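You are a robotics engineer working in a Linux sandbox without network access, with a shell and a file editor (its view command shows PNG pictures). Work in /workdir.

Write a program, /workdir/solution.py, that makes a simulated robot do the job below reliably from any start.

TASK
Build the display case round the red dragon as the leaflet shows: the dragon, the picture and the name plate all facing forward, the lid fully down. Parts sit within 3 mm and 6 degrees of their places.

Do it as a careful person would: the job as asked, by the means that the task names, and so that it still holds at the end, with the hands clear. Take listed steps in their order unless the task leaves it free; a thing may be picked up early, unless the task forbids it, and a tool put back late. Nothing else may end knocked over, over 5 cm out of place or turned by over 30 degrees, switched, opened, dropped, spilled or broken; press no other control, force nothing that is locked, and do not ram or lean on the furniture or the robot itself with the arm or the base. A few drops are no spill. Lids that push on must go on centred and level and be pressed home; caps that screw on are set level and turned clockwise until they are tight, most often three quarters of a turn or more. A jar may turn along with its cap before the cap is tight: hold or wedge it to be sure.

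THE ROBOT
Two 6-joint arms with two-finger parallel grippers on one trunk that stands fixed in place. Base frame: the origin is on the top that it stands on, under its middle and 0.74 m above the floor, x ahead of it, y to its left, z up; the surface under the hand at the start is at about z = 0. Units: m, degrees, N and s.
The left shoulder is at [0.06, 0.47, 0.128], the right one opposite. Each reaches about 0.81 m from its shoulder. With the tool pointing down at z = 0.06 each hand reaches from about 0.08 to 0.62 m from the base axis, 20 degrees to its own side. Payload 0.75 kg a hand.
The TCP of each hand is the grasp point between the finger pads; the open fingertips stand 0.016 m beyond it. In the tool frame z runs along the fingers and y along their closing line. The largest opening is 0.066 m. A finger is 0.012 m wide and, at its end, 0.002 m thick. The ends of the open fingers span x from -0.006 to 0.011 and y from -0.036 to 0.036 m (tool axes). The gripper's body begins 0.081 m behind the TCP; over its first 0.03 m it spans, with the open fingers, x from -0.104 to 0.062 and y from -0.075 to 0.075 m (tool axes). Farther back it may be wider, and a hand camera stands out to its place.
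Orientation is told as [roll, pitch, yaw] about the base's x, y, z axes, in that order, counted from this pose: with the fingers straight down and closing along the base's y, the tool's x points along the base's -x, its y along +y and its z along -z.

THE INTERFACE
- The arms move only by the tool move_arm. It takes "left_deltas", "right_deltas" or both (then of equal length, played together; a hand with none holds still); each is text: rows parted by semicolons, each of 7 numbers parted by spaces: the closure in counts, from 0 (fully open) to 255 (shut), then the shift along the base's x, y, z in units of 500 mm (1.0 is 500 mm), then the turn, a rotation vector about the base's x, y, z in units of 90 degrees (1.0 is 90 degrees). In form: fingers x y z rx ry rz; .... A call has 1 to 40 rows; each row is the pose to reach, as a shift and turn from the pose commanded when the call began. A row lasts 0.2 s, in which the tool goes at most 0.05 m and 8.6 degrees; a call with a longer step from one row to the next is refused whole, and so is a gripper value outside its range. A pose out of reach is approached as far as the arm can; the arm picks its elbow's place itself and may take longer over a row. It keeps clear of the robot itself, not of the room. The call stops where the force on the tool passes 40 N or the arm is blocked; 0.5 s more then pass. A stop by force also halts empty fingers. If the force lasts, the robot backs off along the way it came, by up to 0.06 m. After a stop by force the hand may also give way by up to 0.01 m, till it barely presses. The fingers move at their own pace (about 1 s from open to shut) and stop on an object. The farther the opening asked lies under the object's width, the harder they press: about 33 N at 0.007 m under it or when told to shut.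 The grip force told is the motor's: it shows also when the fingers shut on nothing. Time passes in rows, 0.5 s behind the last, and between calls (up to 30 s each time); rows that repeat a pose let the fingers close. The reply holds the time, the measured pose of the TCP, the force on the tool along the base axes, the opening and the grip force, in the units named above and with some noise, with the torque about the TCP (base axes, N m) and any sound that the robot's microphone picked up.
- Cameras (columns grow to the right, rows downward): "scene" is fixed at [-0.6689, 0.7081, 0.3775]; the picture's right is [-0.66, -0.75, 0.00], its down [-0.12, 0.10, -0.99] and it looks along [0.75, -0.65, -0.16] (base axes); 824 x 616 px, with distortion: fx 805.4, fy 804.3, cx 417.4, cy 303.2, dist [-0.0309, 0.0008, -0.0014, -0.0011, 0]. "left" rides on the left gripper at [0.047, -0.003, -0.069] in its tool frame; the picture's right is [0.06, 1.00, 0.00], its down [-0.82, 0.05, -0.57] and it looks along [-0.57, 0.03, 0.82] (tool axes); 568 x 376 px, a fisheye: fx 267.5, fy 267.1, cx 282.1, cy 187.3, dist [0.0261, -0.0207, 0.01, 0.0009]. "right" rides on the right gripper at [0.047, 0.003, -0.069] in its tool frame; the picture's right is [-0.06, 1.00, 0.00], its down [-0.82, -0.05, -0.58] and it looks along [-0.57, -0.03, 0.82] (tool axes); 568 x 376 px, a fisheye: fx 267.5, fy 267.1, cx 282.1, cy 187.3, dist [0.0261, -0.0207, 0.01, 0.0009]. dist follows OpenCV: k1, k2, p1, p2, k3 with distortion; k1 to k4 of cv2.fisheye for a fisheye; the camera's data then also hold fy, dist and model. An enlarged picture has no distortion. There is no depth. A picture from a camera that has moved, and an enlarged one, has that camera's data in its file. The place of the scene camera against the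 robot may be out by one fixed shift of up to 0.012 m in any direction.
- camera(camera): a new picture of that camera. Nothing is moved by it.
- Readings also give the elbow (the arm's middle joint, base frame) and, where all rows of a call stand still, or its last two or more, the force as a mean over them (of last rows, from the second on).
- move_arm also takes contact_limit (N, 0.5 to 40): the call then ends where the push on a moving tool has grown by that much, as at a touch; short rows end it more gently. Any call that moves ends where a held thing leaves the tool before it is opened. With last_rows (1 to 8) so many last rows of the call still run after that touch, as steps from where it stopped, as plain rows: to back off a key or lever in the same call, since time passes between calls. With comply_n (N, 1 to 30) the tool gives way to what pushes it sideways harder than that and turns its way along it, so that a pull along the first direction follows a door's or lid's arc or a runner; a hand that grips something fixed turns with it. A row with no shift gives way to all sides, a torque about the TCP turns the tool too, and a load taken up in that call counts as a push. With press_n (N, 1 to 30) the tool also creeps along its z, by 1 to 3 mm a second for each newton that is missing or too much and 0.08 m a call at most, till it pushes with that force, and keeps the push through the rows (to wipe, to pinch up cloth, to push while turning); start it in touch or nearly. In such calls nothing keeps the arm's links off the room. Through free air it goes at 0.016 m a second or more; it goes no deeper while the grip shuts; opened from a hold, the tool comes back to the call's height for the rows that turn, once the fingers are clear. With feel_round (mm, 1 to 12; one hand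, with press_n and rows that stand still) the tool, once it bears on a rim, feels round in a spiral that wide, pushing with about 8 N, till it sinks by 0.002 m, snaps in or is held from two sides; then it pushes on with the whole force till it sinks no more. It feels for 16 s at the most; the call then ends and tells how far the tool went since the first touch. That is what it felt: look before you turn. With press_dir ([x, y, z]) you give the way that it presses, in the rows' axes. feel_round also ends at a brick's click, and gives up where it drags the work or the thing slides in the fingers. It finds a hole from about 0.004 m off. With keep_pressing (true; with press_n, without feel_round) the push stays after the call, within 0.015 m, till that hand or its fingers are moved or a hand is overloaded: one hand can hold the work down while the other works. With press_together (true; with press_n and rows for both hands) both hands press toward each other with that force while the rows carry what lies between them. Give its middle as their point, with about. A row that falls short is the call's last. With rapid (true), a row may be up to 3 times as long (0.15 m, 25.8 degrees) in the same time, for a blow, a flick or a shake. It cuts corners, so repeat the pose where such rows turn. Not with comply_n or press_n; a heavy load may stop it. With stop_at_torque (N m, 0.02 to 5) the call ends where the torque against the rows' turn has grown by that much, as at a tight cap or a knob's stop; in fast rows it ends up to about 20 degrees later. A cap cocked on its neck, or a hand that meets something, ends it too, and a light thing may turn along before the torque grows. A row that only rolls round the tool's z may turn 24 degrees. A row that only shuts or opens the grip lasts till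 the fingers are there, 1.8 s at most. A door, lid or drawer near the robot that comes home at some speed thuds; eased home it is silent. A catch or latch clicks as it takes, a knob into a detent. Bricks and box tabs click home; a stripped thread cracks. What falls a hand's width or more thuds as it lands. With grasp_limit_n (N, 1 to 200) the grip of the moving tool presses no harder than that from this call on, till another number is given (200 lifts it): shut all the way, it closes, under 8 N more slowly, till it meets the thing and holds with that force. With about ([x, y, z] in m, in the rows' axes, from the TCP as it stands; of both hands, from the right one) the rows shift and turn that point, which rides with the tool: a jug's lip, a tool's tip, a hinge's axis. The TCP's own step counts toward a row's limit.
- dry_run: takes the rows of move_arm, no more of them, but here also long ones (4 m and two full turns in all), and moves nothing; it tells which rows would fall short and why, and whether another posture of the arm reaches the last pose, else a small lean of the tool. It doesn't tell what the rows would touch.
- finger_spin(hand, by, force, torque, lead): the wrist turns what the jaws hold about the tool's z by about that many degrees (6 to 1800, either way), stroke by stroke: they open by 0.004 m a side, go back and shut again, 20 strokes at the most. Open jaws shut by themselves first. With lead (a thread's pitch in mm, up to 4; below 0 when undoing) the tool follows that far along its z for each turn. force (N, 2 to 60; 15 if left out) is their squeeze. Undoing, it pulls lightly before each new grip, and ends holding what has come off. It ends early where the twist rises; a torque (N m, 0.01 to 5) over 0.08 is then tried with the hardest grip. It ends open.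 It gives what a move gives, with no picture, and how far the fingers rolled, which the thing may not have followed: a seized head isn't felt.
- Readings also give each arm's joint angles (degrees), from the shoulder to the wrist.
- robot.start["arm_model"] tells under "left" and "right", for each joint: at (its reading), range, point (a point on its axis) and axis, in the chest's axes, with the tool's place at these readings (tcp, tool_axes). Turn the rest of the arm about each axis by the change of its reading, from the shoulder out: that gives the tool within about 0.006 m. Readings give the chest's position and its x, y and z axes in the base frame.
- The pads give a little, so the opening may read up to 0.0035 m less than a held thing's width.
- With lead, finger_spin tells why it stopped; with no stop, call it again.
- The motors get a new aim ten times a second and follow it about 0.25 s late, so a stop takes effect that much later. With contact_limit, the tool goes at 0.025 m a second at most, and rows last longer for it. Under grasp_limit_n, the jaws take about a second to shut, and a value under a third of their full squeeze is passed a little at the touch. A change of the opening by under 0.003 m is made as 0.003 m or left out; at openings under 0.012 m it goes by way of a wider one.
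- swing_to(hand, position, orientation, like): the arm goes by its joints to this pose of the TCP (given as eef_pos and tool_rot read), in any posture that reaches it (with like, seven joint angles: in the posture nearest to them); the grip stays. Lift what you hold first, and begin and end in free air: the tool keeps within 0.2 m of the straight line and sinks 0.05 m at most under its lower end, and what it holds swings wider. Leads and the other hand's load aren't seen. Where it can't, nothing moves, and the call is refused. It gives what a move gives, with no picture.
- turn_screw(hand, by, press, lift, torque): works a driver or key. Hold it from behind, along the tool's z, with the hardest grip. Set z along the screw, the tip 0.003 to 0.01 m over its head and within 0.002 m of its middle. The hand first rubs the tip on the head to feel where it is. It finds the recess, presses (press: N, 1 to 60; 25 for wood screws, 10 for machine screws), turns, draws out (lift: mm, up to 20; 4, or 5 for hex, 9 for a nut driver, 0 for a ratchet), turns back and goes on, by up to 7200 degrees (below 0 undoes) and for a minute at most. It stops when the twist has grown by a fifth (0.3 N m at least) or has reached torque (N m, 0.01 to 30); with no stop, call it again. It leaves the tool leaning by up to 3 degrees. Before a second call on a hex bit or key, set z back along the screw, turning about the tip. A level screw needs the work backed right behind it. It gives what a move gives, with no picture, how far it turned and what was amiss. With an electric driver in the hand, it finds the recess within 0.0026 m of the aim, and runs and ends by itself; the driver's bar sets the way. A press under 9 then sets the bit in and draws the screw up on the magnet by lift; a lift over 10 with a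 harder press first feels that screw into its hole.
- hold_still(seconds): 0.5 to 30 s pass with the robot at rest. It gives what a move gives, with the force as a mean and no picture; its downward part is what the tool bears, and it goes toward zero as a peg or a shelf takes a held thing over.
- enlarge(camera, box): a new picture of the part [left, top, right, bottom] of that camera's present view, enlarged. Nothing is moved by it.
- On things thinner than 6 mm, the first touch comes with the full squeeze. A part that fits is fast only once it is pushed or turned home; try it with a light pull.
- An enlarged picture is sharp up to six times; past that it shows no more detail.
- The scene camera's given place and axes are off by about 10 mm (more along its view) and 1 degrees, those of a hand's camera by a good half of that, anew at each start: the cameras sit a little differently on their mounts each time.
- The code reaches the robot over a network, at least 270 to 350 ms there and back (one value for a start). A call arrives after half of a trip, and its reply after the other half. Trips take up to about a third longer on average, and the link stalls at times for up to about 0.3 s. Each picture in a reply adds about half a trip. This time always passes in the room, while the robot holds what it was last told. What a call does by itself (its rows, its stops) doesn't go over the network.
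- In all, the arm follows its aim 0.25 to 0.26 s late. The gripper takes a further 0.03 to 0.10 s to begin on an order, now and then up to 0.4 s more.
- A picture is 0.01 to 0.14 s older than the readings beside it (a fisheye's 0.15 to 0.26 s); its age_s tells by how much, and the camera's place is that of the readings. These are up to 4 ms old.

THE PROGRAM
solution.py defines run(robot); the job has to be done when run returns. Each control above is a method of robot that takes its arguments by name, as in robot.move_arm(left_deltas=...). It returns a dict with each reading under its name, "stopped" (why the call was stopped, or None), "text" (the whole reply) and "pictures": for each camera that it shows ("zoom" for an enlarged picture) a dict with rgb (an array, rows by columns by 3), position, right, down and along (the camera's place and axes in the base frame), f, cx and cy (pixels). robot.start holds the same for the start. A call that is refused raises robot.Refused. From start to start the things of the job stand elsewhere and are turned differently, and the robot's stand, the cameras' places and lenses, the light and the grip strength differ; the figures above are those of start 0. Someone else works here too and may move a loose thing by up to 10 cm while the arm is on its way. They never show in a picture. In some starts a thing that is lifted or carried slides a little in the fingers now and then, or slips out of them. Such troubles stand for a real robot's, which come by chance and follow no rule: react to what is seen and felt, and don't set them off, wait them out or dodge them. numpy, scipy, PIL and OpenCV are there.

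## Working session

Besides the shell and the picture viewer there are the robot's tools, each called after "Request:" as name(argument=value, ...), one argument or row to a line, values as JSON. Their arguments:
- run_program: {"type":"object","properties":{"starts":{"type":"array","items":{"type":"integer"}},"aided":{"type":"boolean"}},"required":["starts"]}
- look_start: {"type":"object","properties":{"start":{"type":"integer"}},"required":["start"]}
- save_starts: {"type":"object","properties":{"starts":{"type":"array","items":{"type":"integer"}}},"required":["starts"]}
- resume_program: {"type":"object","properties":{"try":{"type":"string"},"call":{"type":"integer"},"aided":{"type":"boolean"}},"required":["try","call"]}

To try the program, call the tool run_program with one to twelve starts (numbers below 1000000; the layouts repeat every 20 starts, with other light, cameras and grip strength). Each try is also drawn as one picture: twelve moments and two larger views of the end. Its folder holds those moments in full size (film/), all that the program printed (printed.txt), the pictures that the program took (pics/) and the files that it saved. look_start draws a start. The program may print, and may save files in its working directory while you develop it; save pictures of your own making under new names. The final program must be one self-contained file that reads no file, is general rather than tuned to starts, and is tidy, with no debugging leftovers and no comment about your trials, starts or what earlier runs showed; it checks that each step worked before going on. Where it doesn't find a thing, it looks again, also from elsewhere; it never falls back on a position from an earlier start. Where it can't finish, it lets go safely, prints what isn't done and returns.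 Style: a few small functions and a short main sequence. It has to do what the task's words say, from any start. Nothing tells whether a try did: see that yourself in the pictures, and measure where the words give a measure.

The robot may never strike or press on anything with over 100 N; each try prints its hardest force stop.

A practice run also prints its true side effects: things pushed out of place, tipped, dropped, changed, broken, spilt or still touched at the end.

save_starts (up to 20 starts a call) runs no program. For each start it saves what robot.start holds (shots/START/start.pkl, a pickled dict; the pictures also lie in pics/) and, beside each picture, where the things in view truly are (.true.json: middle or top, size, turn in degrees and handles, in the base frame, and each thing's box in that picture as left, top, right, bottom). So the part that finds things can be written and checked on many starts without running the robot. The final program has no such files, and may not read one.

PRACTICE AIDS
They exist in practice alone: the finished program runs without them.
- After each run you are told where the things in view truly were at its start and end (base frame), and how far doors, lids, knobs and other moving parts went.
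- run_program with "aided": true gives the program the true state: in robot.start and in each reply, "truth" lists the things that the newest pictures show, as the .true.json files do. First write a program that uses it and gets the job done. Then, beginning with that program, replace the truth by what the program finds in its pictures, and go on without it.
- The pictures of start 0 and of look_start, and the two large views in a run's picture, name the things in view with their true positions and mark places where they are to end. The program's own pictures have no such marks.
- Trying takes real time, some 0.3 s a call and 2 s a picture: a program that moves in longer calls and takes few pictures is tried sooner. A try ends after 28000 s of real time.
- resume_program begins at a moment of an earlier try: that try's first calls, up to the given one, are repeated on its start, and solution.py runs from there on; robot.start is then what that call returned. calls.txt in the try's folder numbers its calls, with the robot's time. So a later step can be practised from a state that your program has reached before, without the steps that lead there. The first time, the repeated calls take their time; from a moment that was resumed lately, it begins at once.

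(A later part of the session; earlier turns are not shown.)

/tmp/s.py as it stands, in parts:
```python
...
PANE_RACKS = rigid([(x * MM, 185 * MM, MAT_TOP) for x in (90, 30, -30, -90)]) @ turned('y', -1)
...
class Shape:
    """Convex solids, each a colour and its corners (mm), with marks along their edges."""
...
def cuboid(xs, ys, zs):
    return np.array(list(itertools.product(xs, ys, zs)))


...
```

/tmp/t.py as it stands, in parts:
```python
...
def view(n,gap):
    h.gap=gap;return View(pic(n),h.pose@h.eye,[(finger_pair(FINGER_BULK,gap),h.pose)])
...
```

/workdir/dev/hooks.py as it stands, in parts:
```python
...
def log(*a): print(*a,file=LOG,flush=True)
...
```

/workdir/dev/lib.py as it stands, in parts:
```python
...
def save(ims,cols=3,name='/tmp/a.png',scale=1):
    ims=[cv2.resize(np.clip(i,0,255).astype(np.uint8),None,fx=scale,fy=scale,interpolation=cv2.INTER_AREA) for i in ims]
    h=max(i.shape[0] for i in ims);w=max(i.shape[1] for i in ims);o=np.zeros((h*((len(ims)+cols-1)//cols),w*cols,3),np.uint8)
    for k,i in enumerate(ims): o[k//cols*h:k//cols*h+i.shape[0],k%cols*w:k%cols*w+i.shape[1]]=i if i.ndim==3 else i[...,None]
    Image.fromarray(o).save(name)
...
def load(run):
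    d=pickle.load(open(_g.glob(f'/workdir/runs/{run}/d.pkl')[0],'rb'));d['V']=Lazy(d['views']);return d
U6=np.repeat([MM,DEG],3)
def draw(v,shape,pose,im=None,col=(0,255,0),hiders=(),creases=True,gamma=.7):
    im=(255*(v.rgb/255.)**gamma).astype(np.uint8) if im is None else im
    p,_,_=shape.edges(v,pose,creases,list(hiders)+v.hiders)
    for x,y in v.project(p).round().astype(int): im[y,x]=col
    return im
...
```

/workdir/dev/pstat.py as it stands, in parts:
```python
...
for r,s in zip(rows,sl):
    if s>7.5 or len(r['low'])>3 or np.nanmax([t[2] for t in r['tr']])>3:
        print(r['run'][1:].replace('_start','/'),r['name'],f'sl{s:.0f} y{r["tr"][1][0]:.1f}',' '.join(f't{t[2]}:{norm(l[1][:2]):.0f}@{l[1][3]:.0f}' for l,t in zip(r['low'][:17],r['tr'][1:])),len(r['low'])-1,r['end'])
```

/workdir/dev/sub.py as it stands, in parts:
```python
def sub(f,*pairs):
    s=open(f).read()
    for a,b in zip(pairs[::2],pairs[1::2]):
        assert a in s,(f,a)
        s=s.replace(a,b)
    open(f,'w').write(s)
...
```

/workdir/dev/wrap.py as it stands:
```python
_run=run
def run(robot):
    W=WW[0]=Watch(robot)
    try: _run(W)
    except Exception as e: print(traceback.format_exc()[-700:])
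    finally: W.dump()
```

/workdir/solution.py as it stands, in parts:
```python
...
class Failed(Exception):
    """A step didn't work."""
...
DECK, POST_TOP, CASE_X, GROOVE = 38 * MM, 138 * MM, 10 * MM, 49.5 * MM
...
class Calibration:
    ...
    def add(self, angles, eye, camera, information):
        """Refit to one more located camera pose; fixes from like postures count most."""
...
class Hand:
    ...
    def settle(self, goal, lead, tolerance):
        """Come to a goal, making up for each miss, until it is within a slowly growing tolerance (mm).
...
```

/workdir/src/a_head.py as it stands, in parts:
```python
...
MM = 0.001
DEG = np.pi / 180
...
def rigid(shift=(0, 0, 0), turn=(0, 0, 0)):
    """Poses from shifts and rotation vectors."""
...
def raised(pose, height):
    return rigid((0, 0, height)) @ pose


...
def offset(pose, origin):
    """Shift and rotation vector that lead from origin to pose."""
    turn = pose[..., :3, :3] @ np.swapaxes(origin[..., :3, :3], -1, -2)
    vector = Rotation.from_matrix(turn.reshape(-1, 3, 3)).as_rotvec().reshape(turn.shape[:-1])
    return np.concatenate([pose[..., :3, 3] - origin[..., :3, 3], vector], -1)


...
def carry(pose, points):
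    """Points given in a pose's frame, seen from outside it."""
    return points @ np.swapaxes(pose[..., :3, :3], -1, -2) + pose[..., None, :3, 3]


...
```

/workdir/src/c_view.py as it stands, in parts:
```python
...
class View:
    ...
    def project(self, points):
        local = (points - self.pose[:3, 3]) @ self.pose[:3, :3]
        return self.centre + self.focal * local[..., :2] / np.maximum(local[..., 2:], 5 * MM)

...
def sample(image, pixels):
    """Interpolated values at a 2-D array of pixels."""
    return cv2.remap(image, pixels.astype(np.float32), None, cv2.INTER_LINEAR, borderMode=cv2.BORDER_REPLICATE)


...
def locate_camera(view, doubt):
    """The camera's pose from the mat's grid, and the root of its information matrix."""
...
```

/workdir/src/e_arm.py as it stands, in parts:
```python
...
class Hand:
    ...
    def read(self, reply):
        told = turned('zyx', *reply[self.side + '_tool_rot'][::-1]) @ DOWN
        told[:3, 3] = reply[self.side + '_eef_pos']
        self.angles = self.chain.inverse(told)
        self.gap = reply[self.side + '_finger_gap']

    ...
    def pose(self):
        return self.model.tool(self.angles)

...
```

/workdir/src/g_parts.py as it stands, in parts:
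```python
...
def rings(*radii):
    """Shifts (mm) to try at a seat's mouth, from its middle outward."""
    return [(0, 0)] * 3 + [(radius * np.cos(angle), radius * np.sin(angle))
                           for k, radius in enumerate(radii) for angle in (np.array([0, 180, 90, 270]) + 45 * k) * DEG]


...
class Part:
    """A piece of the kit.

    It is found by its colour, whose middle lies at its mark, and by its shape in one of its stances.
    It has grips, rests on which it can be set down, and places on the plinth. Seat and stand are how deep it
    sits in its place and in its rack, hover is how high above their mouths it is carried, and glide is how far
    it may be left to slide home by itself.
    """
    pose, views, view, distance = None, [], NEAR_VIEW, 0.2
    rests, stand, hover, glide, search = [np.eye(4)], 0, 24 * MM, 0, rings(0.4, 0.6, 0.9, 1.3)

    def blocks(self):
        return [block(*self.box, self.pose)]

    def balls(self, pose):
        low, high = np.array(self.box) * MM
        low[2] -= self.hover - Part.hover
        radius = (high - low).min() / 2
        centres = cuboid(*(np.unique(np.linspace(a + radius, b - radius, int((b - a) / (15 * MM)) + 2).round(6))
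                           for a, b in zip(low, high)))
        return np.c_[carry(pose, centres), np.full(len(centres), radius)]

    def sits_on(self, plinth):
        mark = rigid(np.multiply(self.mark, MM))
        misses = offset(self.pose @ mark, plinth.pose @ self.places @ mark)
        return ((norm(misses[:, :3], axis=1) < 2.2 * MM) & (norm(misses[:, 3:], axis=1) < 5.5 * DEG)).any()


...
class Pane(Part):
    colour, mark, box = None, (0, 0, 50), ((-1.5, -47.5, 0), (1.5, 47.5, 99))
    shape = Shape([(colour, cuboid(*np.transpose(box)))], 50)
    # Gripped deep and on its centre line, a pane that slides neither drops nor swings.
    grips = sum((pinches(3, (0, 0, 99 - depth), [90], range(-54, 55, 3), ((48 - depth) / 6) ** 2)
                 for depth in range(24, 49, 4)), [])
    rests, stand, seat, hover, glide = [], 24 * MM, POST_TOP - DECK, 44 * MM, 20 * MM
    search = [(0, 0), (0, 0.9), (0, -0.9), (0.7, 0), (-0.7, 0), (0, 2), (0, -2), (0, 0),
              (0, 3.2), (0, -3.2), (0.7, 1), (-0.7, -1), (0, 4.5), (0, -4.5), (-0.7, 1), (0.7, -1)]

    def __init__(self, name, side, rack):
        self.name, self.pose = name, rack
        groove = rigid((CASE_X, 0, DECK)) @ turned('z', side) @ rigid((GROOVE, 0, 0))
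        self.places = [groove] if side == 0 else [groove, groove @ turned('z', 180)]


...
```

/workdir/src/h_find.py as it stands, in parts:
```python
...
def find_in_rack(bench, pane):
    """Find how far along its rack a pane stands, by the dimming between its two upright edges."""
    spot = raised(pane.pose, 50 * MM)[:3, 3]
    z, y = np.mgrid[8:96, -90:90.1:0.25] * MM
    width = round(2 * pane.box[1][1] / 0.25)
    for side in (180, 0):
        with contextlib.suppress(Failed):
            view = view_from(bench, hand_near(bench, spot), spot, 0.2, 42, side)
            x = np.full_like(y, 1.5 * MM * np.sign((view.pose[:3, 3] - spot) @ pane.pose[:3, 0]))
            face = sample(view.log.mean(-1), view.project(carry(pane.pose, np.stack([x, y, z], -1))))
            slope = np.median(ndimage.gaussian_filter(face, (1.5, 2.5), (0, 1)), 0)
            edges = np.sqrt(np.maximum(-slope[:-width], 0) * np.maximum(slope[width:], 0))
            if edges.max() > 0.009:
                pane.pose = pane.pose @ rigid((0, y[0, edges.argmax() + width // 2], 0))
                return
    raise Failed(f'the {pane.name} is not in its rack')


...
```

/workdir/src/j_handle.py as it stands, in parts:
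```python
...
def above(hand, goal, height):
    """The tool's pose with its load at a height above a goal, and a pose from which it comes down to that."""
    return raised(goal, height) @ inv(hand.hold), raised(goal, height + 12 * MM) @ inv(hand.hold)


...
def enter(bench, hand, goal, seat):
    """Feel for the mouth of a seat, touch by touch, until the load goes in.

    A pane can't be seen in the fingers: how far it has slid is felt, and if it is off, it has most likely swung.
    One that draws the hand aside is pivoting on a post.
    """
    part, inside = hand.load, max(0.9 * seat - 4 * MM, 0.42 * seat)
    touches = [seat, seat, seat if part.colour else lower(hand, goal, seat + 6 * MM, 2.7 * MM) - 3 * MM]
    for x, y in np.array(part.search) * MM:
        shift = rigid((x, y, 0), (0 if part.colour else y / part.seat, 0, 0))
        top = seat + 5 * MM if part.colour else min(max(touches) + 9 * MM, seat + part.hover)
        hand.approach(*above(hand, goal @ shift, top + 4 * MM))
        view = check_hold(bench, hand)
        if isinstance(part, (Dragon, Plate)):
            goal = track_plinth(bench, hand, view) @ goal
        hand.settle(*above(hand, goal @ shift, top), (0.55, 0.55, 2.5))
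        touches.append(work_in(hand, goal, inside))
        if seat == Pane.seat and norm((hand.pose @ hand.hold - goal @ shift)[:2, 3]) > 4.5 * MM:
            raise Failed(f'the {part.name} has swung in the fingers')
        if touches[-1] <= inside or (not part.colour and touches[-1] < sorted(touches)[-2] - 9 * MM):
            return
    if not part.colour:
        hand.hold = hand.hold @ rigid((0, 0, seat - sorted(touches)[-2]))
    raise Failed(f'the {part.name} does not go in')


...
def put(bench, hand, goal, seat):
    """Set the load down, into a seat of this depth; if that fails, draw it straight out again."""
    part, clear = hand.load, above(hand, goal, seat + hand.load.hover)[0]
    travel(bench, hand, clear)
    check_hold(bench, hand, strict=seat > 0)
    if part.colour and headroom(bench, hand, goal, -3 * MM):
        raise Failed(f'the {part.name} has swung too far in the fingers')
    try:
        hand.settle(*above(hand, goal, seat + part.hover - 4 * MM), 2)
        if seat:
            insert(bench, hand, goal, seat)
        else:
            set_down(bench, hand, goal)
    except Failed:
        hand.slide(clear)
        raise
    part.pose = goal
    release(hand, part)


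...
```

Request:
run_program(
  starts=[607,603,605,609],
  aided=true,
)

```text
start 607: the program ran to its end; ended at 1291 s after 778 calls; force stops 0; side effects: none; picture: runs/069_start607/film.png
truly, at the start (base frame, m): dragon figurine middle [0.167, -0.288, 0.049], turned -11.0 degrees; name plate middle [0.218, -0.201, 0.02], turned -174.0 degrees; backdrop panel middle [0.379, 0.08, 0.058], turned -90.0 degrees; acrylic pane middle [0.319, 0.08, 0.058], turned -90.0 degrees; acrylic pane middle [0.259, 0.08, 0.058], turned -90.0 degrees; acrylic pane middle [0.199, 0.08, 0.058], turned -90.0 degrees; case lid middle [0.366, -0.327, 0.025], turned -168.0 degrees; case plinth middle [0.286, -0.105, 0.073], turned -90.0 degrees; work board middle [0.29, -0.105, 0.016], turned -90.0 degrees; display case leaflet middle [0.556, -0.115, 0.133], turned -91.0 degrees
truly, at the end (base frame, m): dragon figurine middle [0.167, -0.288, 0.049], turned -11.0 degrees; name plate middle [0.218, -0.2, 0.02], turned -174.0 degrees; backdrop panel middle [0.351, -0.104, 0.088], turned -90.0 degrees; acrylic pane middle [0.3, -0.054, 0.088], turned 180.0 degrees; acrylic pane middle [0.262, 0.125, 0.058], turned -90.0 degrees; acrylic pane middle [0.199, 0.081, 0.058], turned -90.0 degrees; case lid middle [0.366, -0.326, 0.025], turned -168.0 degrees; case plinth middle [0.286, -0.104, 0.073], turned -90.0 degrees
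Trying again: the backdrop does not go in.
Trying again: the front pane jams.
Trying again: the front pane is not in its rack.
Trying again: the front pane is not in its rack.
Trying again: the front pane is not in its rack.
Trying again: the front pane is not in its rack.
Stopped: the front pane is not in its rack. Not in place: front pane, right pane, lid.

start 603: the program ran to its end; ended at 1068 s after 767 calls; force stops 0; side effects: none; picture: runs/069_start603/film.png
truly, at the start (base frame, m): dragon figurine middle [0.203, -0.027, 0.049], turned 2.0 degrees; name plate middle [0.254, -0.161, 0.02], turned -117.0 degrees; backdrop panel middle [0.429, 0.18, 0.058], turned -90.0 degrees; acrylic pane middle [0.369, 0.18, 0.058], turned -90.0 degrees; acrylic pane middle [0.309, 0.18, 0.058], turned -90.0 degrees; acrylic pane middle [0.249, 0.18, 0.058], turned -90.0 degrees; case lid middle [0.395, -0.19, 0.025], turned -90.0 degrees; case plinth middle [0.336, -0.005, 0.073], turned -90.0 degrees; work board middle [0.34, -0.005, 0.016], turned -90.0 degrees; display case leaflet middle [0.6, -0.005, 0.133], turned -90.0 degrees
truly, at the end (base frame, m): dragon figurine middle [0.203, -0.027, 0.049], turned 2.0 degrees; name plate middle [0.254, -0.161, 0.02], turned -117.0 degrees; backdrop panel middle [0.4, -0.005, 0.088], turned -90.0 degrees; acrylic pane middle [0.349, 0.046, 0.088], turned -180.0 degrees; acrylic pane middle [0.3, -0.005, 0.088], turned -90.0 degrees; acrylic pane middle [0.35, -0.054, 0.088], turned -180.0 degrees; case lid middle [0.395, -0.19, 0.025], turned -90.0 degrees
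Trying again: the right pane has swung in the fingers.
The display case is built.

start 605: the program ran to its end; ended at 2524 s after 1839 calls; force stops 0; side effects: none; picture: runs/069_start605/film.png
truly, at the start (base frame, m): dragon figurine middle [0.29, -0.32, 0.014], turned 174.0 degrees; name plate middle [0.206, -0.162, 0.02], turned -90.0 degrees; backdrop panel middle [0.379, 0.23, 0.058], turned -90.0 degrees; acrylic pane middle [0.319, 0.23, 0.058], turned -90.0 degrees; acrylic pane middle [0.259, 0.23, 0.058], turned -90.0 degrees; acrylic pane middle [0.199, 0.23, 0.058], turned -90.0 degrees; case lid middle [0.345, -0.14, 0.025], turned -90.0 degrees; case plinth middle [0.286, 0.045, 0.073], turned -90.0 degrees; work board middle [0.29, 0.045, 0.016], turned -90.0 degrees; display case leaflet middle [0.55, 0.045, 0.133], turned -90.0 degrees
truly, at the end (base frame, m): dragon figurine middle [0.29, -0.32, 0.014], turned 174.0 degrees; name plate middle [0.206, -0.161, 0.02], turned -91.0 degrees; backdrop panel middle [0.373, 0.249, 0.034], turned 89.0 degrees; acrylic pane middle [0.318, 0.231, 0.057], turned -90.0 degrees; acrylic pane middle [0.26, 0.231, 0.058], turned -90.0 degrees; acrylic pane middle [0.2, 0.231, 0.058], turned -90.0 degrees; case lid middle [0.345, -0.139, 0.025], turned -90.0 degrees
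Trying again: the backdrop has swung in the fingers.
Trying again: the backdrop does not go in.
Trying again: the backdrop has swung in the fingers.
Trying again: the backdrop has swung in the fingers.
Trying again: the backdrop does not go in.
Trying again: the backdrop does not go in.
Trying again: the backdrop has swung in the fingers.
Trying again: the backdrop is not in its rack.
Trying again: the backdrop is not in its rack.
Trying again: the backdrop is not in its rack.
Trying again: the backdrop is not in its rack.
Stopped: the backdrop is not in its rack. Not in place: backdrop, left pane, front pane, right pane, lid.

start 609: the program ran to its end; ended at 1022 s after 731 calls; force stops 0; side effects: none; picture: runs/069_start609/film.png
truly, at the start (base frame, m): dragon figurine middle [0.12, -0.228, 0.049], turned 39.0 degrees; name plate middle [0.29, -0.315, 0.008], turned -155.0 degrees; backdrop panel middle [0.329, 0.18, 0.058], turned -90.0 degrees; acrylic pane middle [0.269, 0.18, 0.058], turned -90.0 degrees; acrylic pane middle [0.209, 0.18, 0.058], turned -90.0 degrees; acrylic pane middle [0.149, 0.18, 0.058], turned -90.0 degrees; case lid middle [0.278, -0.172, 0.025], turned 71.0 degrees; display case leaflet middle [0.496, 0.005, 0.133], turned -89.0 degrees; case plinth middle [0.236, -0.005, 0.073], turned -90.0 degrees; work board middle [0.24, -0.005, 0.016], turned -90.0 degrees
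truly, at the end (base frame, m): dragon figurine middle [0.12, -0.227, 0.049], turned 39.0 degrees; name plate middle [0.29, -0.315, 0.008], turned -155.0 degrees; backdrop panel middle [0.3, -0.004, 0.088], turned -90.0 degrees; acrylic pane middle [0.25, 0.045, 0.088], turned -180.0 degrees; acrylic pane middle [0.199, -0.005, 0.088], turned -90.0 degrees; acrylic pane middle [0.25, -0.055, 0.088], turned -180.0 degrees; case lid middle [0.278, -0.172, 0.025], turned 71.0 degrees
Trying again: the right pane has swung in the fingers.
The display case is built.
```

```bash
cd /workdir; sed -i "s/r\['low'\]\[:7\]/r['low'][:17]/; s/\[t{t\[2\]}\]{norm(l\[1\]\[:2\]):.0f}@/t{t[2]}:{norm(l[1][:2]):.0f}@/" dev/pstat.py; OMP_NUM_THREADS=1 python dev/pstat.py 069; grep -h "find_in_rack\|choose_move" runs/069_start605/log.txt | cut -c1-110 | head -16
```

```text
21 pecks [0 8 0 0 1 1 1 1 0 0 4 0 1 0 0 0 4]
slides [19  1  0  0  0  0  1]
feel err [0.74 1.12 1.34 1.74 1.92]
69/603 ba:l sl-0 y2.8 t0:1@105 t1:0@100 t1:0@99 t0:2@100 t0:1@100 t1:1@100 t3:1@98 t0:5@99 t2:1@99 t4:3@97 t0:5@85 10 in
69/603 fr:l sl-0 y3.7 t1:1@103 t0:1@99 t1:2@100 t0:0@101 t0:1@100 t1:1@100 t2:2@98 t0:3@99 t1:1@99 t3:3@98 t1:4@84 10 in
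69/603 ri:r sl-0 y-3.3 t1:2@103 t0:2@99 t1:2@99 t4:1@96 t5:2@95 t8:3@92 t11:4@91 t15:1@89 7 FAIL
69/605 ba:l sl23 y2.9 t1:2@105 t1:17@87 1 FAIL
69/605 ba:l sl2 y0.7 t90:1@104 t90:1@99 t90:0@99 t91:2@100 t91:2@100 t91:0@99 t92:1@98 t90:3@100 t91:1@100 t93:2@97 t90:4@99 t91:1@99 t91:2@100 t94:4@97 t90:5@99 t93:1@97 t94:2@96 16 FAIL
69/605 ba:l sl2 y1.4 t90:0@105 t90:1@100 t91:1@100 t90:0@100 t91:1@99 t92:1@99 t94:2@97 t92:3@98 t94:0@97 t96:3@95 t94:4@97 t96:1@95 t95:6@86 12 FAIL
69/605 ba:l sl2 y1.7 t90:1@104 t90:1@100 t91:0@99 t91:1@99 t92:1@98 t93:5@88 5 FAIL
69/605 ba:l sl2 y0.7 t90:1@104 t90:0@100 t90:1@100 t89:2@100 t90:1@99 t89:1@99 t91:1@100 t88:2@98 t89:2@99 t90:2@100 t87:3@97 t88:0@98 t87:1@100 t90:4@103 t85:6@98 t88:1@101 t86:2@99 16 FAIL
69/605 ba:l sl2 y2.0 t90:1@106 t90:0@100 t91:0@99 t90:1@107 t91:1@107 t91:1@107 t92:3@106 t90:2@107 t92:1@106 t94:3@104 t91:2@107 t94:1@104 t94:2@104 t98:5@101 t93:5@104 t97:2@102 t96:2@102 16 FAIL
69/605 ba:l sl2 y2.0 t90:1@105 t90:0@110 t91:1@109 t90:1@110 t90:1@109 t91:1@108 t93:7@87 6 FAIL
69/607 ba:r sl-0 y3.4 t1:2@105 t0:3@99 t1:3@104 t0:1@104 t1:2@104 t1:3@104 t3:5@102 t2:0@104 t3:3@102 t5:6@101 t3:1@102 t6:4@101 t5:1@101 t8:7@99 t4:3@101 t7:2@99 t7:3@106 16 FAIL
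69/607 fr:r sl-0 y2.9 t1:0@105 t0:1@94 t8:1@92 t10:1@91 t11:1@91 4 in
69/609 ba:l sl-1 y2.2 t1:1@105 t0:1@99 t0:1@100 t0:1@100 t0:0@100 t4:1@100 t5:2@99 t4:2@100 t4:2@100 t7:3@98 t3:7@87 10 in
69/609 fr:l sl0 y2.8 t0:1@106 t0:2@100 t0:2@106 t1:1@101 t0:1@100 t0:2@100 t2:2@100 t1:3@100 t0:2@100 t3:4@98 t1:4@83 10 in
  find_in_rack c51 v29 backdrop [ 90. 185.   8.   0.  -1.   0.]
  choose_move c51 v29 backdrop left [ 0.  0. 51.  0.  9. 90.] 0.003 [59.7  0.3 38.   0.   0.   0.2] 0.1
  find_in_rack c165 v42 backdrop [ 90.  156.5   8.    0.   -1.    0. ]
  choose_move c165 v42 backdrop left [ 0.  0. 51.  0.  3. 90.] 0.003 [64.5 16.4 38.   0.  -0.   6.8] 0.1
  find_in_rack c459 v70 backdrop [ 90. 158.   8.   0.  -1.   0.]
  choose_move c459 v70 backdrop left [ 0.  0. 51.  0.  3. 90.] 0.003 [64.5 16.3 38.   0.  -0.   6.8] 0.1
  find_in_rack c715 v93 backdrop [ 90.  173.8   8.    0.   -1.    0. ]
  choose_move c715 v93 backdrop left [ 0.  0. 51.  0.  3. 90.] 0.003 [64.4 16.4 38.   0.  -0.   6.8] 0.1
  find_in_rack c874 v110 backdrop [ 90.  191.3   8.    0.   -1.    0. ]
  choose_move c874 v110 backdrop left [ 0.  0. 51.  0.  3. 90.] 0.003 [64.4 16.4 38.  -0.  -0.   6.9] 0.1
  find_in_rack c1144 v137 backdrop [ 90.  184.8   8.    0.   -1.    0. ]
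  choose_move c1144 v137 backdrop left [ 0.  0. 51.  0.  3. 90.] 0.003 [64.6 16.2 38.  -0.   0.   6.7] 0.1
  find_in_rack c1429 v164 backdrop [ 90.  187.3   8.    0.   -1.    0. ]
  choose_move c1429 v164 backdrop left [ 0.  0. 51.  0.  3. 90.] 0.003 [64.5 16.5 38.  -0.  -0.   6.9] 0.1
   find_in_rack RAISED Failed('the backdrop is not in its rack') call 1806 v 197
   find_in_rack RAISED Failed('the backdrop is not in its rack') call 1814 v 201
```

```bash
cd /workdir && a=$(grep -n "FORCED" runs/069_start605/log.txt | head -1 | cut -d: -f1); sed -n "$((a-2)),$((a+24))p" runs/069_start605/log.txt | cut -c1-150; cat > dev/ptr.py <<'E'
exec(open('/workdir/dev/lib.py').read())
d=load(sys.argv[1]);V=d['V']
for k in range(int(sys.argv[2]),int(sys.argv[3])):
    i=V.l[k]
    P=[t for t in i['truth'] if t['name'] in ('acrylic pane','backdrop panel')]
    est=i['tool']@i['hold']@rigid((0,0,.0495)) if i['hold'] is not None else i['tool']
    pl=[(((np.array(t['centre'])-d['B'])[:2]/MM).round(),t['yaw']) for t in i['truth'] if t['name']=='case plinth']
    if P:
        t=min(P,key=lambda t:norm(np.array(t['centre'])-d['B']-est[:3,3]))
        print(k,i['tag'],((np.array(t['centre'])-d['B']-est[:3,3])/MM).round(1),t['yaw'],t['tilt'],pl)
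E
python dev/ptr.py 069_start605 33 39
```

```text
   check_hold c62 v33 loc1 j0.4 m0.80 at [ 88.8 186.6  75.1   0.4  -1.1  -0.3] tip [-0.  -1.  50.9] gap 2.1 
  pick c62 v33
FORCED offset
   travel c63 v33 [0. 0. 2.]
   check_hold c64 v34 loc1 j0.6 m0.80 at [ 60.6  -0.1 184.1  -0.3  -0.3  -0. ] tip [-0.   2.2 50.9] gap 2.1 
    settle -0.3,-0.3,-0.7
    lower c79 v34 -0.9,-1.7,-0.5@113.0 -0.7,-1.6,-0.5@111.4 -1.0,-1.7,-0.5@108.5 -0.8,-1.7,-0.5@105.0
    check_hold c81 v35 loc1 j0.4 m0.80 at [ 60.4  -1.  161.1  -1.2  -0.9   0.2] tip [-0.   2.2 50.9] gap 2.1 
     settle -1.2,-1.3,9.2 -2.8,-1.3,6.6 -2.0,-1.7,5.0 -1.6,-3.1,3.6 -2.3,-2.0,3.3
    lower c99 v35 -3.2,-7.3,-0.7@103.8 -3.4,-6.1,-0.7@99.9 -2.6,-7.1,-0.7@98.8 -2.4,-9.4,-0.7@97.8
    lower c102 v35 -3.8,-11.6,-1.0@93.6 -3.6,-12.0,-1.0@93.2
    lower c105 v35 -4.0,-13.8,-1.2@89.9 -3.7,-15.3,-1.1@89.1
    lower c108 v35 -3.8,-15.4,-1.3@87.4 -3.7,-16.4,-1.3@86.8
    enter RAISED Failed('the backdrop has swung in the fingers') call 109 v 35
   put RAISED Failed('the backdrop has swung in the fingers') call 110 v 35
  check_hold c111 v36 loc1 j0.6 m0.80 at [ 62.    8.8 163.    2.5   1.2   0.7] tip [-0.   2.2 50.9] gap 2.1 
   travel c112 v36 [  8.   5. -15.]
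   check_hold c113 v37 loc1 j0.7 m0.80 at [ 98.5 192.   60.4   2.1  -0.5   1.1] tip [-0.   2.2 50.9] gap 2.1 
    settle 1.0,3.0,-9.5 1.2,1.6,-2.2 -0.6,-0.1,-1.7
    lower c125 v37 -0.3,-0.1,-0.3@55.3 0.3,-0.9,-0.3@53.1 0.9,-1.0,-0.3@52.7 1.5,-3.2,-0.2@52.5
    check_hold c127 v38 loc1 j0.4 m0.80 at [ 89.7 184.5  70.2  -0.1  -1.3   0.3] tip [-0.   2.2 50.9] gap 2.1 
     settle 0.4,0.1,-0.3
    lower c133 v38 0.8,-0.2,0.0@56.2 0.4,-0.7,0.0@53.6 0.8,-0.9,0.0@52.3 1.9,-2.3,0.1@51.8
    check_hold c136 v39 loc1 j0.3 m0.80 at [ 90.7 185.1  72.4   0.7  -1.1   0. ] tip [-0.   2.2 50.9] gap 2.1 
     settle 0.4,-1.5,0.4 -0.4,-0.1,0.3
    lower c154 v39 0.2,-2.1,-0.3@31.3 0.0,-1.9,-0.4@28.6 0.4,-2.4,-0.4@27.4 1.1,-2.8,-0.4@27.5
   enter c155 v39
33 check_hold [  0.1  -0.3 -22.6] -90.0 1 [(array([-4.,  0.]), -90.0)]
34 check_hold [  0.6   2.8 -22.6] -90.0 1 [(array([-4.,  0.]), -90.0)]
35 check_hold [  0.3   2.9 -22.6] -90.0 1 [(array([-4.,  0.]), -90.0)]
36 check_hold [ -0.1  18.3 -10.5] -90.0 44 [(array([ 1., 10.]), -83.0)]
37 check_hold [-1.1 18.8 -9.9] -90.0 46 [(array([ 1., 10.]), -83.0)]
38 check_hold [ 0.3 19.5 -9.7] -88.0 46 [(array([ 1., 10.]), -83.0)]
```

```bash
cd /workdir && python - <<'E'
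exec(open('/workdir/dev/sub.py').read())
sub('/workdir/src/j_handle.py','''    One that draws the hand aside is pivoting on a post.
''','''    One that draws the hand aside, or sinks only a little, is pivoting on a post.
''','''        if seat == Pane.seat and norm((hand.pose @ hand.hold - goal @ shift)[:2, 3]) > 4.5 * MM:
            raise Failed(f'the {part.name} has swung in the fingers')
        if touches[-1] <= inside or (not part.colour and touches[-1] < sorted(touches)[-2] - 9 * MM):
''','''        sunk, aside = sorted(touches)[-2] - touches[-1], norm((hand.pose @ hand.hold - goal @ shift)[:2, 3])
        if seat == Pane.seat and (aside > 4.5 * MM or 5 * MM < sunk < 9 * MM):
            raise Failed(f'the {part.name} pivots on a post')
        if touches[-1] <= inside or (not part.colour and sunk > 9 * MM):
''','''        hand.settle(*above(hand, goal, seat + part.hover - 4 * MM), 2)
''','''        hand.settle(*above(hand, goal @ rigid((part.rim, 0, 0)), seat + part.hover - 4 * MM), 2)
''')
sub('/workdir/src/g_parts.py','''hover is how high above their mouths it is carried, and glide is how far
    it may be left to slide home by itself.
''','''hover is how high above their mouths it is carried, rim is how far beside
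    them its height is felt, and glide is how far it may be left to slide home by itself.
''','''    rests, stand, hover, glide, search = [np.eye(4)], 0, 24 * MM, 0, rings(0.4, 0.6, 0.9, 1.3)''',
'''    rests, stand, hover, rim, glide, search = [np.eye(4)], 0, 24 * MM, 0, 0, rings(0.4, 0.6, 0.9, 1.3)''',
'''    rests, stand, seat, hover, glide = [], 24 * MM, POST_TOP - DECK, 44 * MM, 20 * MM''',
'''    rests, stand, seat, hover, rim, glide = [], 24 * MM, POST_TOP - DECK, 44 * MM, 4.3 * MM, 20 * MM''')
sub('/workdir/src/h_find.py','-90:90.1:0.25','-110:110.1:0.25')
E
cat > dev/exp13.py <<'E'
SEEN=set();_pick13=pick;SL=list(np.random.permutation([9,13,18,23]));OFF=list(np.random.permutation([0,.8,-1.6,2.4]))
def pick(bench,hand,part,grip,width):
    if isinstance(part,Pane) and part.name not in SEEN:
        SEEN.add(part.name);e=rigid((0,OFF.pop()*MM,SL.pop()*MM))
        _pick13(bench,hand,part,e@grip,width);hand.hold=hand.hold@e;hand.grip=grip;log('FORCED',e[:3,3]/MM)
    else: _pick13(bench,hand,part,grip,width)
_inst13=install
def install(bench,part):
    if isinstance(part,Pane): _inst13(bench,part)
E
cat src/*.py dev/watch.py dev/hooks.py dev/exp13.py dev/wrap.py > solution.py && python -c "import solution" && rm -f log.txt
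```

```text
(no output)
```

Request:
run_program(
  starts=[607,603,605,609],
  aided=true,
)

```text
start 607: the program ran to its end; ended at 1092 s after 684 calls; force stops 0; side effects: none; picture: runs/070_start607/film.png
truly, at the start (base frame, m): dragon figurine middle [0.167, -0.288, 0.049], turned -11.0 degrees; name plate middle [0.218, -0.201, 0.02], turned -174.0 degrees; backdrop panel middle [0.379, 0.08, 0.058], turned -90.0 degrees; acrylic pane middle [0.319, 0.08, 0.058], turned -90.0 degrees; acrylic pane middle [0.259, 0.08, 0.058], turned -90.0 degrees; acrylic pane middle [0.199, 0.08, 0.058], turned -90.0 degrees; case lid middle [0.366, -0.327, 0.025], turned -168.0 degrees; case plinth middle [0.286, -0.105, 0.073], turned -90.0 degrees; work board middle [0.29, -0.105, 0.016], turned -90.0 degrees; display case leaflet middle [0.556, -0.115, 0.133], turned -91.0 degrees
truly, at the end (base frame, m): dragon figurine middle [0.167, -0.288, 0.049], turned -11.0 degrees; name plate middle [0.218, -0.201, 0.02], turned -174.0 degrees; backdrop panel middle [0.35, -0.104, 0.088], turned -90.0 degrees; acrylic pane middle [0.3, -0.054, 0.088], turned 180.0 degrees; acrylic pane middle [0.25, -0.104, 0.088], turned -90.0 degrees; acrylic pane middle [0.301, -0.154, 0.088], turned 180.0 degrees; case lid middle [0.366, -0.326, 0.025], turned -168.0 degrees; case plinth middle [0.286, -0.104, 0.073], turned -90.0 degrees; work board middle [0.29, -0.105, 0.016], turned -90.0 degrees
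Trying again: the left pane is not in its rack.
Trying again: the left pane does not go in.
The display case is built.

start 603: the program ran to its end; ended at 605 s after 425 calls; force stops 0; side effects: none; picture: runs/070_start603/film.png
truly, at the start (base frame, m): dragon figurine middle [0.203, -0.027, 0.049], turned 2.0 degrees; name plate middle [0.254, -0.161, 0.02], turned -117.0 degrees; backdrop panel middle [0.429, 0.18, 0.058], turned -90.0 degrees; acrylic pane middle [0.369, 0.18, 0.058], turned -90.0 degrees; acrylic pane middle [0.309, 0.18, 0.058], turned -90.0 degrees; acrylic pane middle [0.249, 0.18, 0.058], turned -90.0 degrees; case lid middle [0.395, -0.19, 0.025], turned -90.0 degrees; case plinth middle [0.336, -0.005, 0.073], turned -90.0 degrees; work board middle [0.34, -0.005, 0.016], turned -90.0 degrees; display case leaflet middle [0.6, -0.005, 0.133], turned -90.0 degrees
truly, at the end (base frame, m): dragon figurine middle [0.203, -0.027, 0.049], turned 2.0 degrees; name plate middle [0.254, -0.161, 0.02], turned -117.0 degrees; backdrop panel middle [0.401, -0.005, 0.088], turned -90.0 degrees; acrylic pane middle [0.35, 0.045, 0.088], turned 0.0 degrees; acrylic pane middle [0.3, -0.005, 0.088], turned -90.0 degrees; acrylic pane middle [0.351, -0.055, 0.088], turned 180.0 degrees; case lid middle [0.395, -0.19, 0.025], turned -90.0 degrees
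The display case is built.

start 605: the program ran to its end; ended at 489 s after 330 calls; force stops 0; side effects: none; picture: runs/070_start605/film.png
truly, at the start (base frame, m): dragon figurine middle [0.29, -0.32, 0.014], turned 174.0 degrees; name plate middle [0.206, -0.162, 0.02], turned -90.0 degrees; backdrop panel middle [0.379, 0.23, 0.058], turned -90.0 degrees; acrylic pane middle [0.319, 0.23, 0.058], turned -90.0 degrees; acrylic pane middle [0.259, 0.23, 0.058], turned -90.0 degrees; acrylic pane middle [0.199, 0.23, 0.058], turned -90.0 degrees; case lid middle [0.345, -0.14, 0.025], turned -90.0 degrees; case plinth middle [0.286, 0.045, 0.073], turned -90.0 degrees; work board middle [0.29, 0.045, 0.016], turned -90.0 degrees; display case leaflet middle [0.55, 0.045, 0.133], turned -90.0 degrees
truly, at the end (base frame, m): dragon figurine middle [0.29, -0.32, 0.014], turned 174.0 degrees; name plate middle [0.206, -0.162, 0.02], turned -90.0 degrees; backdrop panel middle [0.35, 0.044, 0.088], turned -90.0 degrees; acrylic pane middle [0.3, 0.094, 0.088], turned -180.0 degrees; acrylic pane middle [0.25, 0.044, 0.088], turned 90.0 degrees; acrylic pane middle [0.3, -0.005, 0.088], turned 0.0 degrees; case lid middle [0.345, -0.14, 0.025], turned -90.0 degrees
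The display case is built.

start 609: the program ran to its end; ended at 472 s after 334 calls; force stops 0; side effects: none; picture: runs/070_start609/film.png
truly, at the start (base frame, m): dragon figurine middle [0.12, -0.228, 0.049], turned 39.0 degrees; name plate middle [0.29, -0.315, 0.008], turned -155.0 degrees; backdrop panel middle [0.329, 0.18, 0.058], turned -90.0 degrees; acrylic pane middle [0.269, 0.18, 0.058], turned -90.0 degrees; acrylic pane middle [0.209, 0.18, 0.058], turned -90.0 degrees; acrylic pane middle [0.149, 0.18, 0.058], turned -90.0 degrees; case lid middle [0.278, -0.172, 0.025], turned 71.0 degrees; display case leaflet middle [0.496, 0.005, 0.133], turned -89.0 degrees; case plinth middle [0.236, -0.005, 0.073], turned -90.0 degrees; work board middle [0.24, -0.005, 0.016], turned -90.0 degrees
truly, at the end (base frame, m): dragon figurine middle [0.12, -0.228, 0.049], turned 39.0 degrees; name plate middle [0.29, -0.315, 0.008], turned -155.0 degrees; backdrop panel middle [0.299, -0.005, 0.088], turned -90.0 degrees; acrylic pane middle [0.25, 0.045, 0.088], turned 180.0 degrees; acrylic pane middle [0.2, -0.005, 0.088], turned 90.0 degrees; acrylic pane middle [0.25, -0.055, 0.088], turned 180.0 degrees; case lid middle [0.278, -0.172, 0.025], turned 71.0 degrees
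The display case is built.
```

```bash
cd /workdir; sed -i 's/if s>7.5 or len/if "070" in r["run"] or s>7.5 or len/' dev/pstat.py; OMP_NUM_THREADS=1 python dev/pstat.py 070 | cut -c1-150; cat > dev/rack2.py <<'E'
exec(open('/workdir/dev/lib.py').read())
import re
def score(view,pose,R):
    spot=raised(pose,50*MM)[:3,3];z,y=np.mgrid[8:96,-R:R+.1:0.25]*MM;width=380
    x=np.full_like(y,1.5*MM*np.sign((view.pose[:3,3]-spot)@pose[:3,0]))
    face=sample(view.log.mean(-1),view.project(carry(pose,np.stack([x,y,z],-1))))
    slope=np.median(ndimage.gaussian_filter(face,(1.5,2.5),(0,1)),0)
    e=np.sqrt(np.maximum(-slope[:-width],0)*np.maximum(slope[width:],0));yy=y[0,width//2:width//2+len(e)]/MM
    return e.max(),yy[e.argmax()],e[abs(yy)>4].max()
o=[]
for f in sorted(sum((_g.glob(f'/workdir/runs/{p}*/log.txt') for p in sys.argv[1:]),[])):
    run=f.split('/')[-2];V=load(run)['V'];seen=set()
    for l in open(f):
        w=l.split()
        if w[0]!='find_in_rack': continue
        if 'RAISED' in l:
            if '070' in run: k=int(w[-1]);print(run,[np.round(score(V[j],PANE_RACKS[1],110),4).tolist() for j in (k-1,k)])
            continue
        if w[3] in seen: continue
        seen.add(w[3]);o.append(score(V[int(w[2][1:])],PANE_RACKS[len(seen)-1],110))
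o=np.array(o);print(len(o),'true',np.percentile(o[:,0],[0,1,5,25,50])*1000,'pos',abs(o[:,1]).max(),'false',np.percentile(o[:,2],[50,95,100])*1000)
E
OMP_NUM_THREADS=1 python dev/rack2.py 055 056 062 065 068 070
```

```text
17 pecks [ 0 13  2  0  0  0  1  0  0  0  0  0  0  0  0  0  1]
slides [1 0 1 2 4 4 4]
feel err [3. 3. 3. 3. 3.]
70/603 ba:l sl18 y-2.7 t0:3@117 t0:1@117 t1:1@117 t0:2@117 t0:1@117 t0:1@117 t2:1@85 6 in
70/603 le:l sl13 y-0.4 t1:4@114 t0:0@116 t1:1@83 2 in
70/603 fr:l sl9 y-0.4 t0:5@109 t0:1@85 1 in
70/603 ri:r sl23 y1.2 t1:4@123 t0:1@121 t0:0@85 2 in
70/605 ba:l sl24 y0.4 t0:3@123 t0:1@83 1 in
70/605 le:l sl18 y-1.6 t0:5@118 t0:2@86 1 in
70/605 fr:l sl13 y0.9 t0:5@113 t0:1@84 1 in
70/605 ri:l sl9 y-0.8 t0:3@109 t0:2@85 1 in
70/607 ba:r sl18 y-2.0 t1:3@118 t0:3@84 1 in
70/607 le:r slnan ynan tnan:4@111 tnan:4@108 tnan:4@106 tnan:3@105 tnan:3@106 tnan:3@106 tnan:3@106 tnan:2@106 tnan:1@106 tnan:3@107 tnan:3@105 tnan:2
70/607 le:r sl-0 y1.9 t0:3@105 t0:2@84 1 in
70/607 fr:r sl23 y1.2 t0:3@123 t1:0@84 1 in
70/607 ri:r sl8 y0.1 t0:3@109 t1:1@83 1 in
70/609 ba:l sl22 y-1.2 t0:4@123 t0:1@85 1 in
70/609 le:l sl13 y1.4 t1:5@113 t0:2@84 1 in
70/609 fr:l sl12 y0.8 t1:5@114 t1:1@84 1 in
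70/609 ri:r sl19 y-2.8 t1:5@140 t0:2@86 1 in
070_start607 [[0.0022, -9.0, 0.0022], [0.0047, 48.75, 0.0047]]
191 true [10.95 12.51 15.38 24.81 29.1 ] pos 49.0 false [ 1.2   3.2  10.95]
```

```bash
cd /workdir && grep "find_in_rack" runs/070_start607/log.txt | cut -c1-120; cat > /tmp/c.py <<'E'
exec(open('/workdir/dev/lib.py').read())
V=load('070_start607')['V'];ks=[k for k in range(len(V)) if V.l[k]['tag']=='find_in_rack'][1:5]
print([(k,V.l[k]['side'],V.l[k]['located'],(V.l[k]['pose'][:3,3]/MM).round()) for k in ks])
S=Shape([('dark',cuboid((-1.5,1.5),(-47.5,47.5),(0,99)))],2)
save([draw(V[k],S,PANE_RACKS[1],col=(255,0,0),gamma=1) for k in ks],2,scale=1)
E
python /tmp/c.py
```

```text
  find_in_rack c54 v31 backdrop [ 90. 185.   8.   0.  -1.   0.]
   find_in_rack RAISED Failed('the left pane is not in its rack') call 137 v 41
  find_in_rack c147 v45 left pane [ 30. 234.   8.   0.  -1.   0.]
  find_in_rack c458 v72 left pane [ 30. 174.   8.   0.  -1.   0.]
  find_in_rack c535 v81 front pane [-30.  185.8   8.    0.   -1.    0. ]
  find_in_rack c610 v90 right pane [-90. 185.   8.   0.  -1.   0.]
[(40, 'left', True, array([-126.,  194.,  198.])), (41, 'left', True, array([169., 238., 221.])), (44, 'left', True, array([-101.,  196.,  210.])), (45, 'left', True, array([162., 231., 216.]))]
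```

View /tmp/a.png

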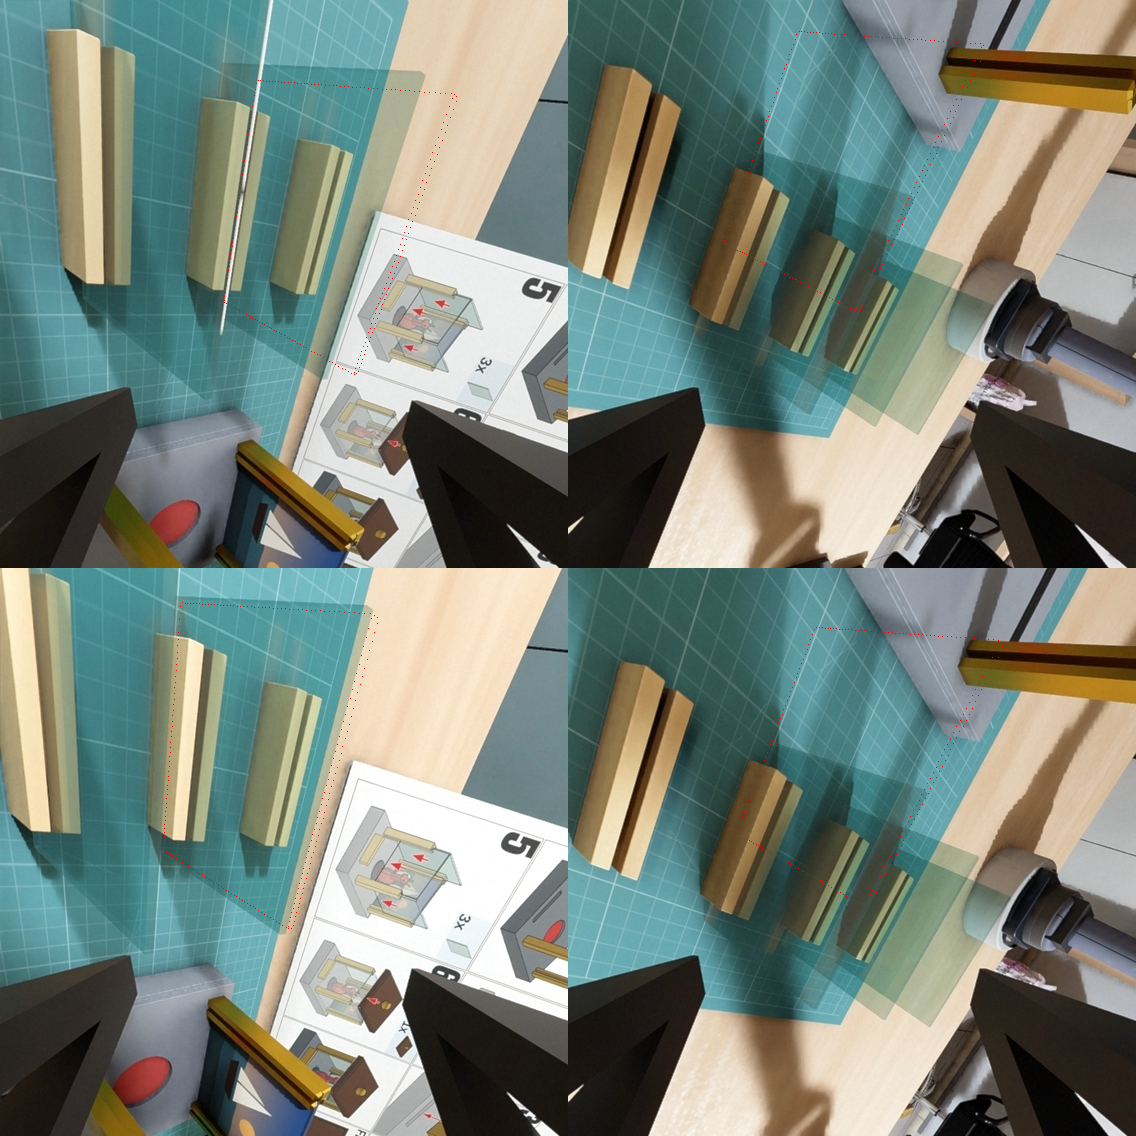

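```bash
cd /workdir; cat > dev/jumps.py <<'E'
exec(open('/workdir/dev/lib.py').read())
V=load('070_start607')['V']
for k in range(len(V)):
    i=V.l[k]
    if i['side']=='left' and i['located'] is not None and k<92:
        v=V[k]
        try:
            c,_=locate_camera(v,2.5*DEG);e=(offset(c,v.pose)/U6).round(1)
        except Failed as x: e=x
        print(k,i['tag'],i['located'],(i['pose'][:3,3]/MM).round(),e)
E
OMP_NUM_THREADS=1 python dev/jumps.py
```

```text
10 find_panes True [-17. 180. 261.] [-0.  -0.2  0.   0.  -0.   0. ]
31 find_in_rack True [-48. 196. 199.] [ 0.2  0.1  0.2 -0.   0.1 -0. ]
40 find_in_rack True [-126.  194.  198.] the mat's grid is unclear
41 find_in_rack True [169. 238. 221.] [ 0.7  2.7  0.7 -0.4  0.1  0.4]
44 find_in_rack True [-101.  196.  210.] [ 8.   2.7 -0.9 -0.5  0.9 -0.5]
45 find_in_rack True [162. 231. 216.] [-0.5  2.9  0.9 -0.5 -0.2  0.3]
72 find_in_rack True [-100.  249.  205.] [ 3.3  4.4 -2.2 -1.   0.3 -0.5]
81 find_in_rack True [-151.  195.  213.] [ 2.9  1.7 -1.  -0.4  0.3 -0.4]
90 find_in_rack True [-241.  195.  193.] [ 2.7  2.1 -1.2 -0.4  0.4 -0.3]
```

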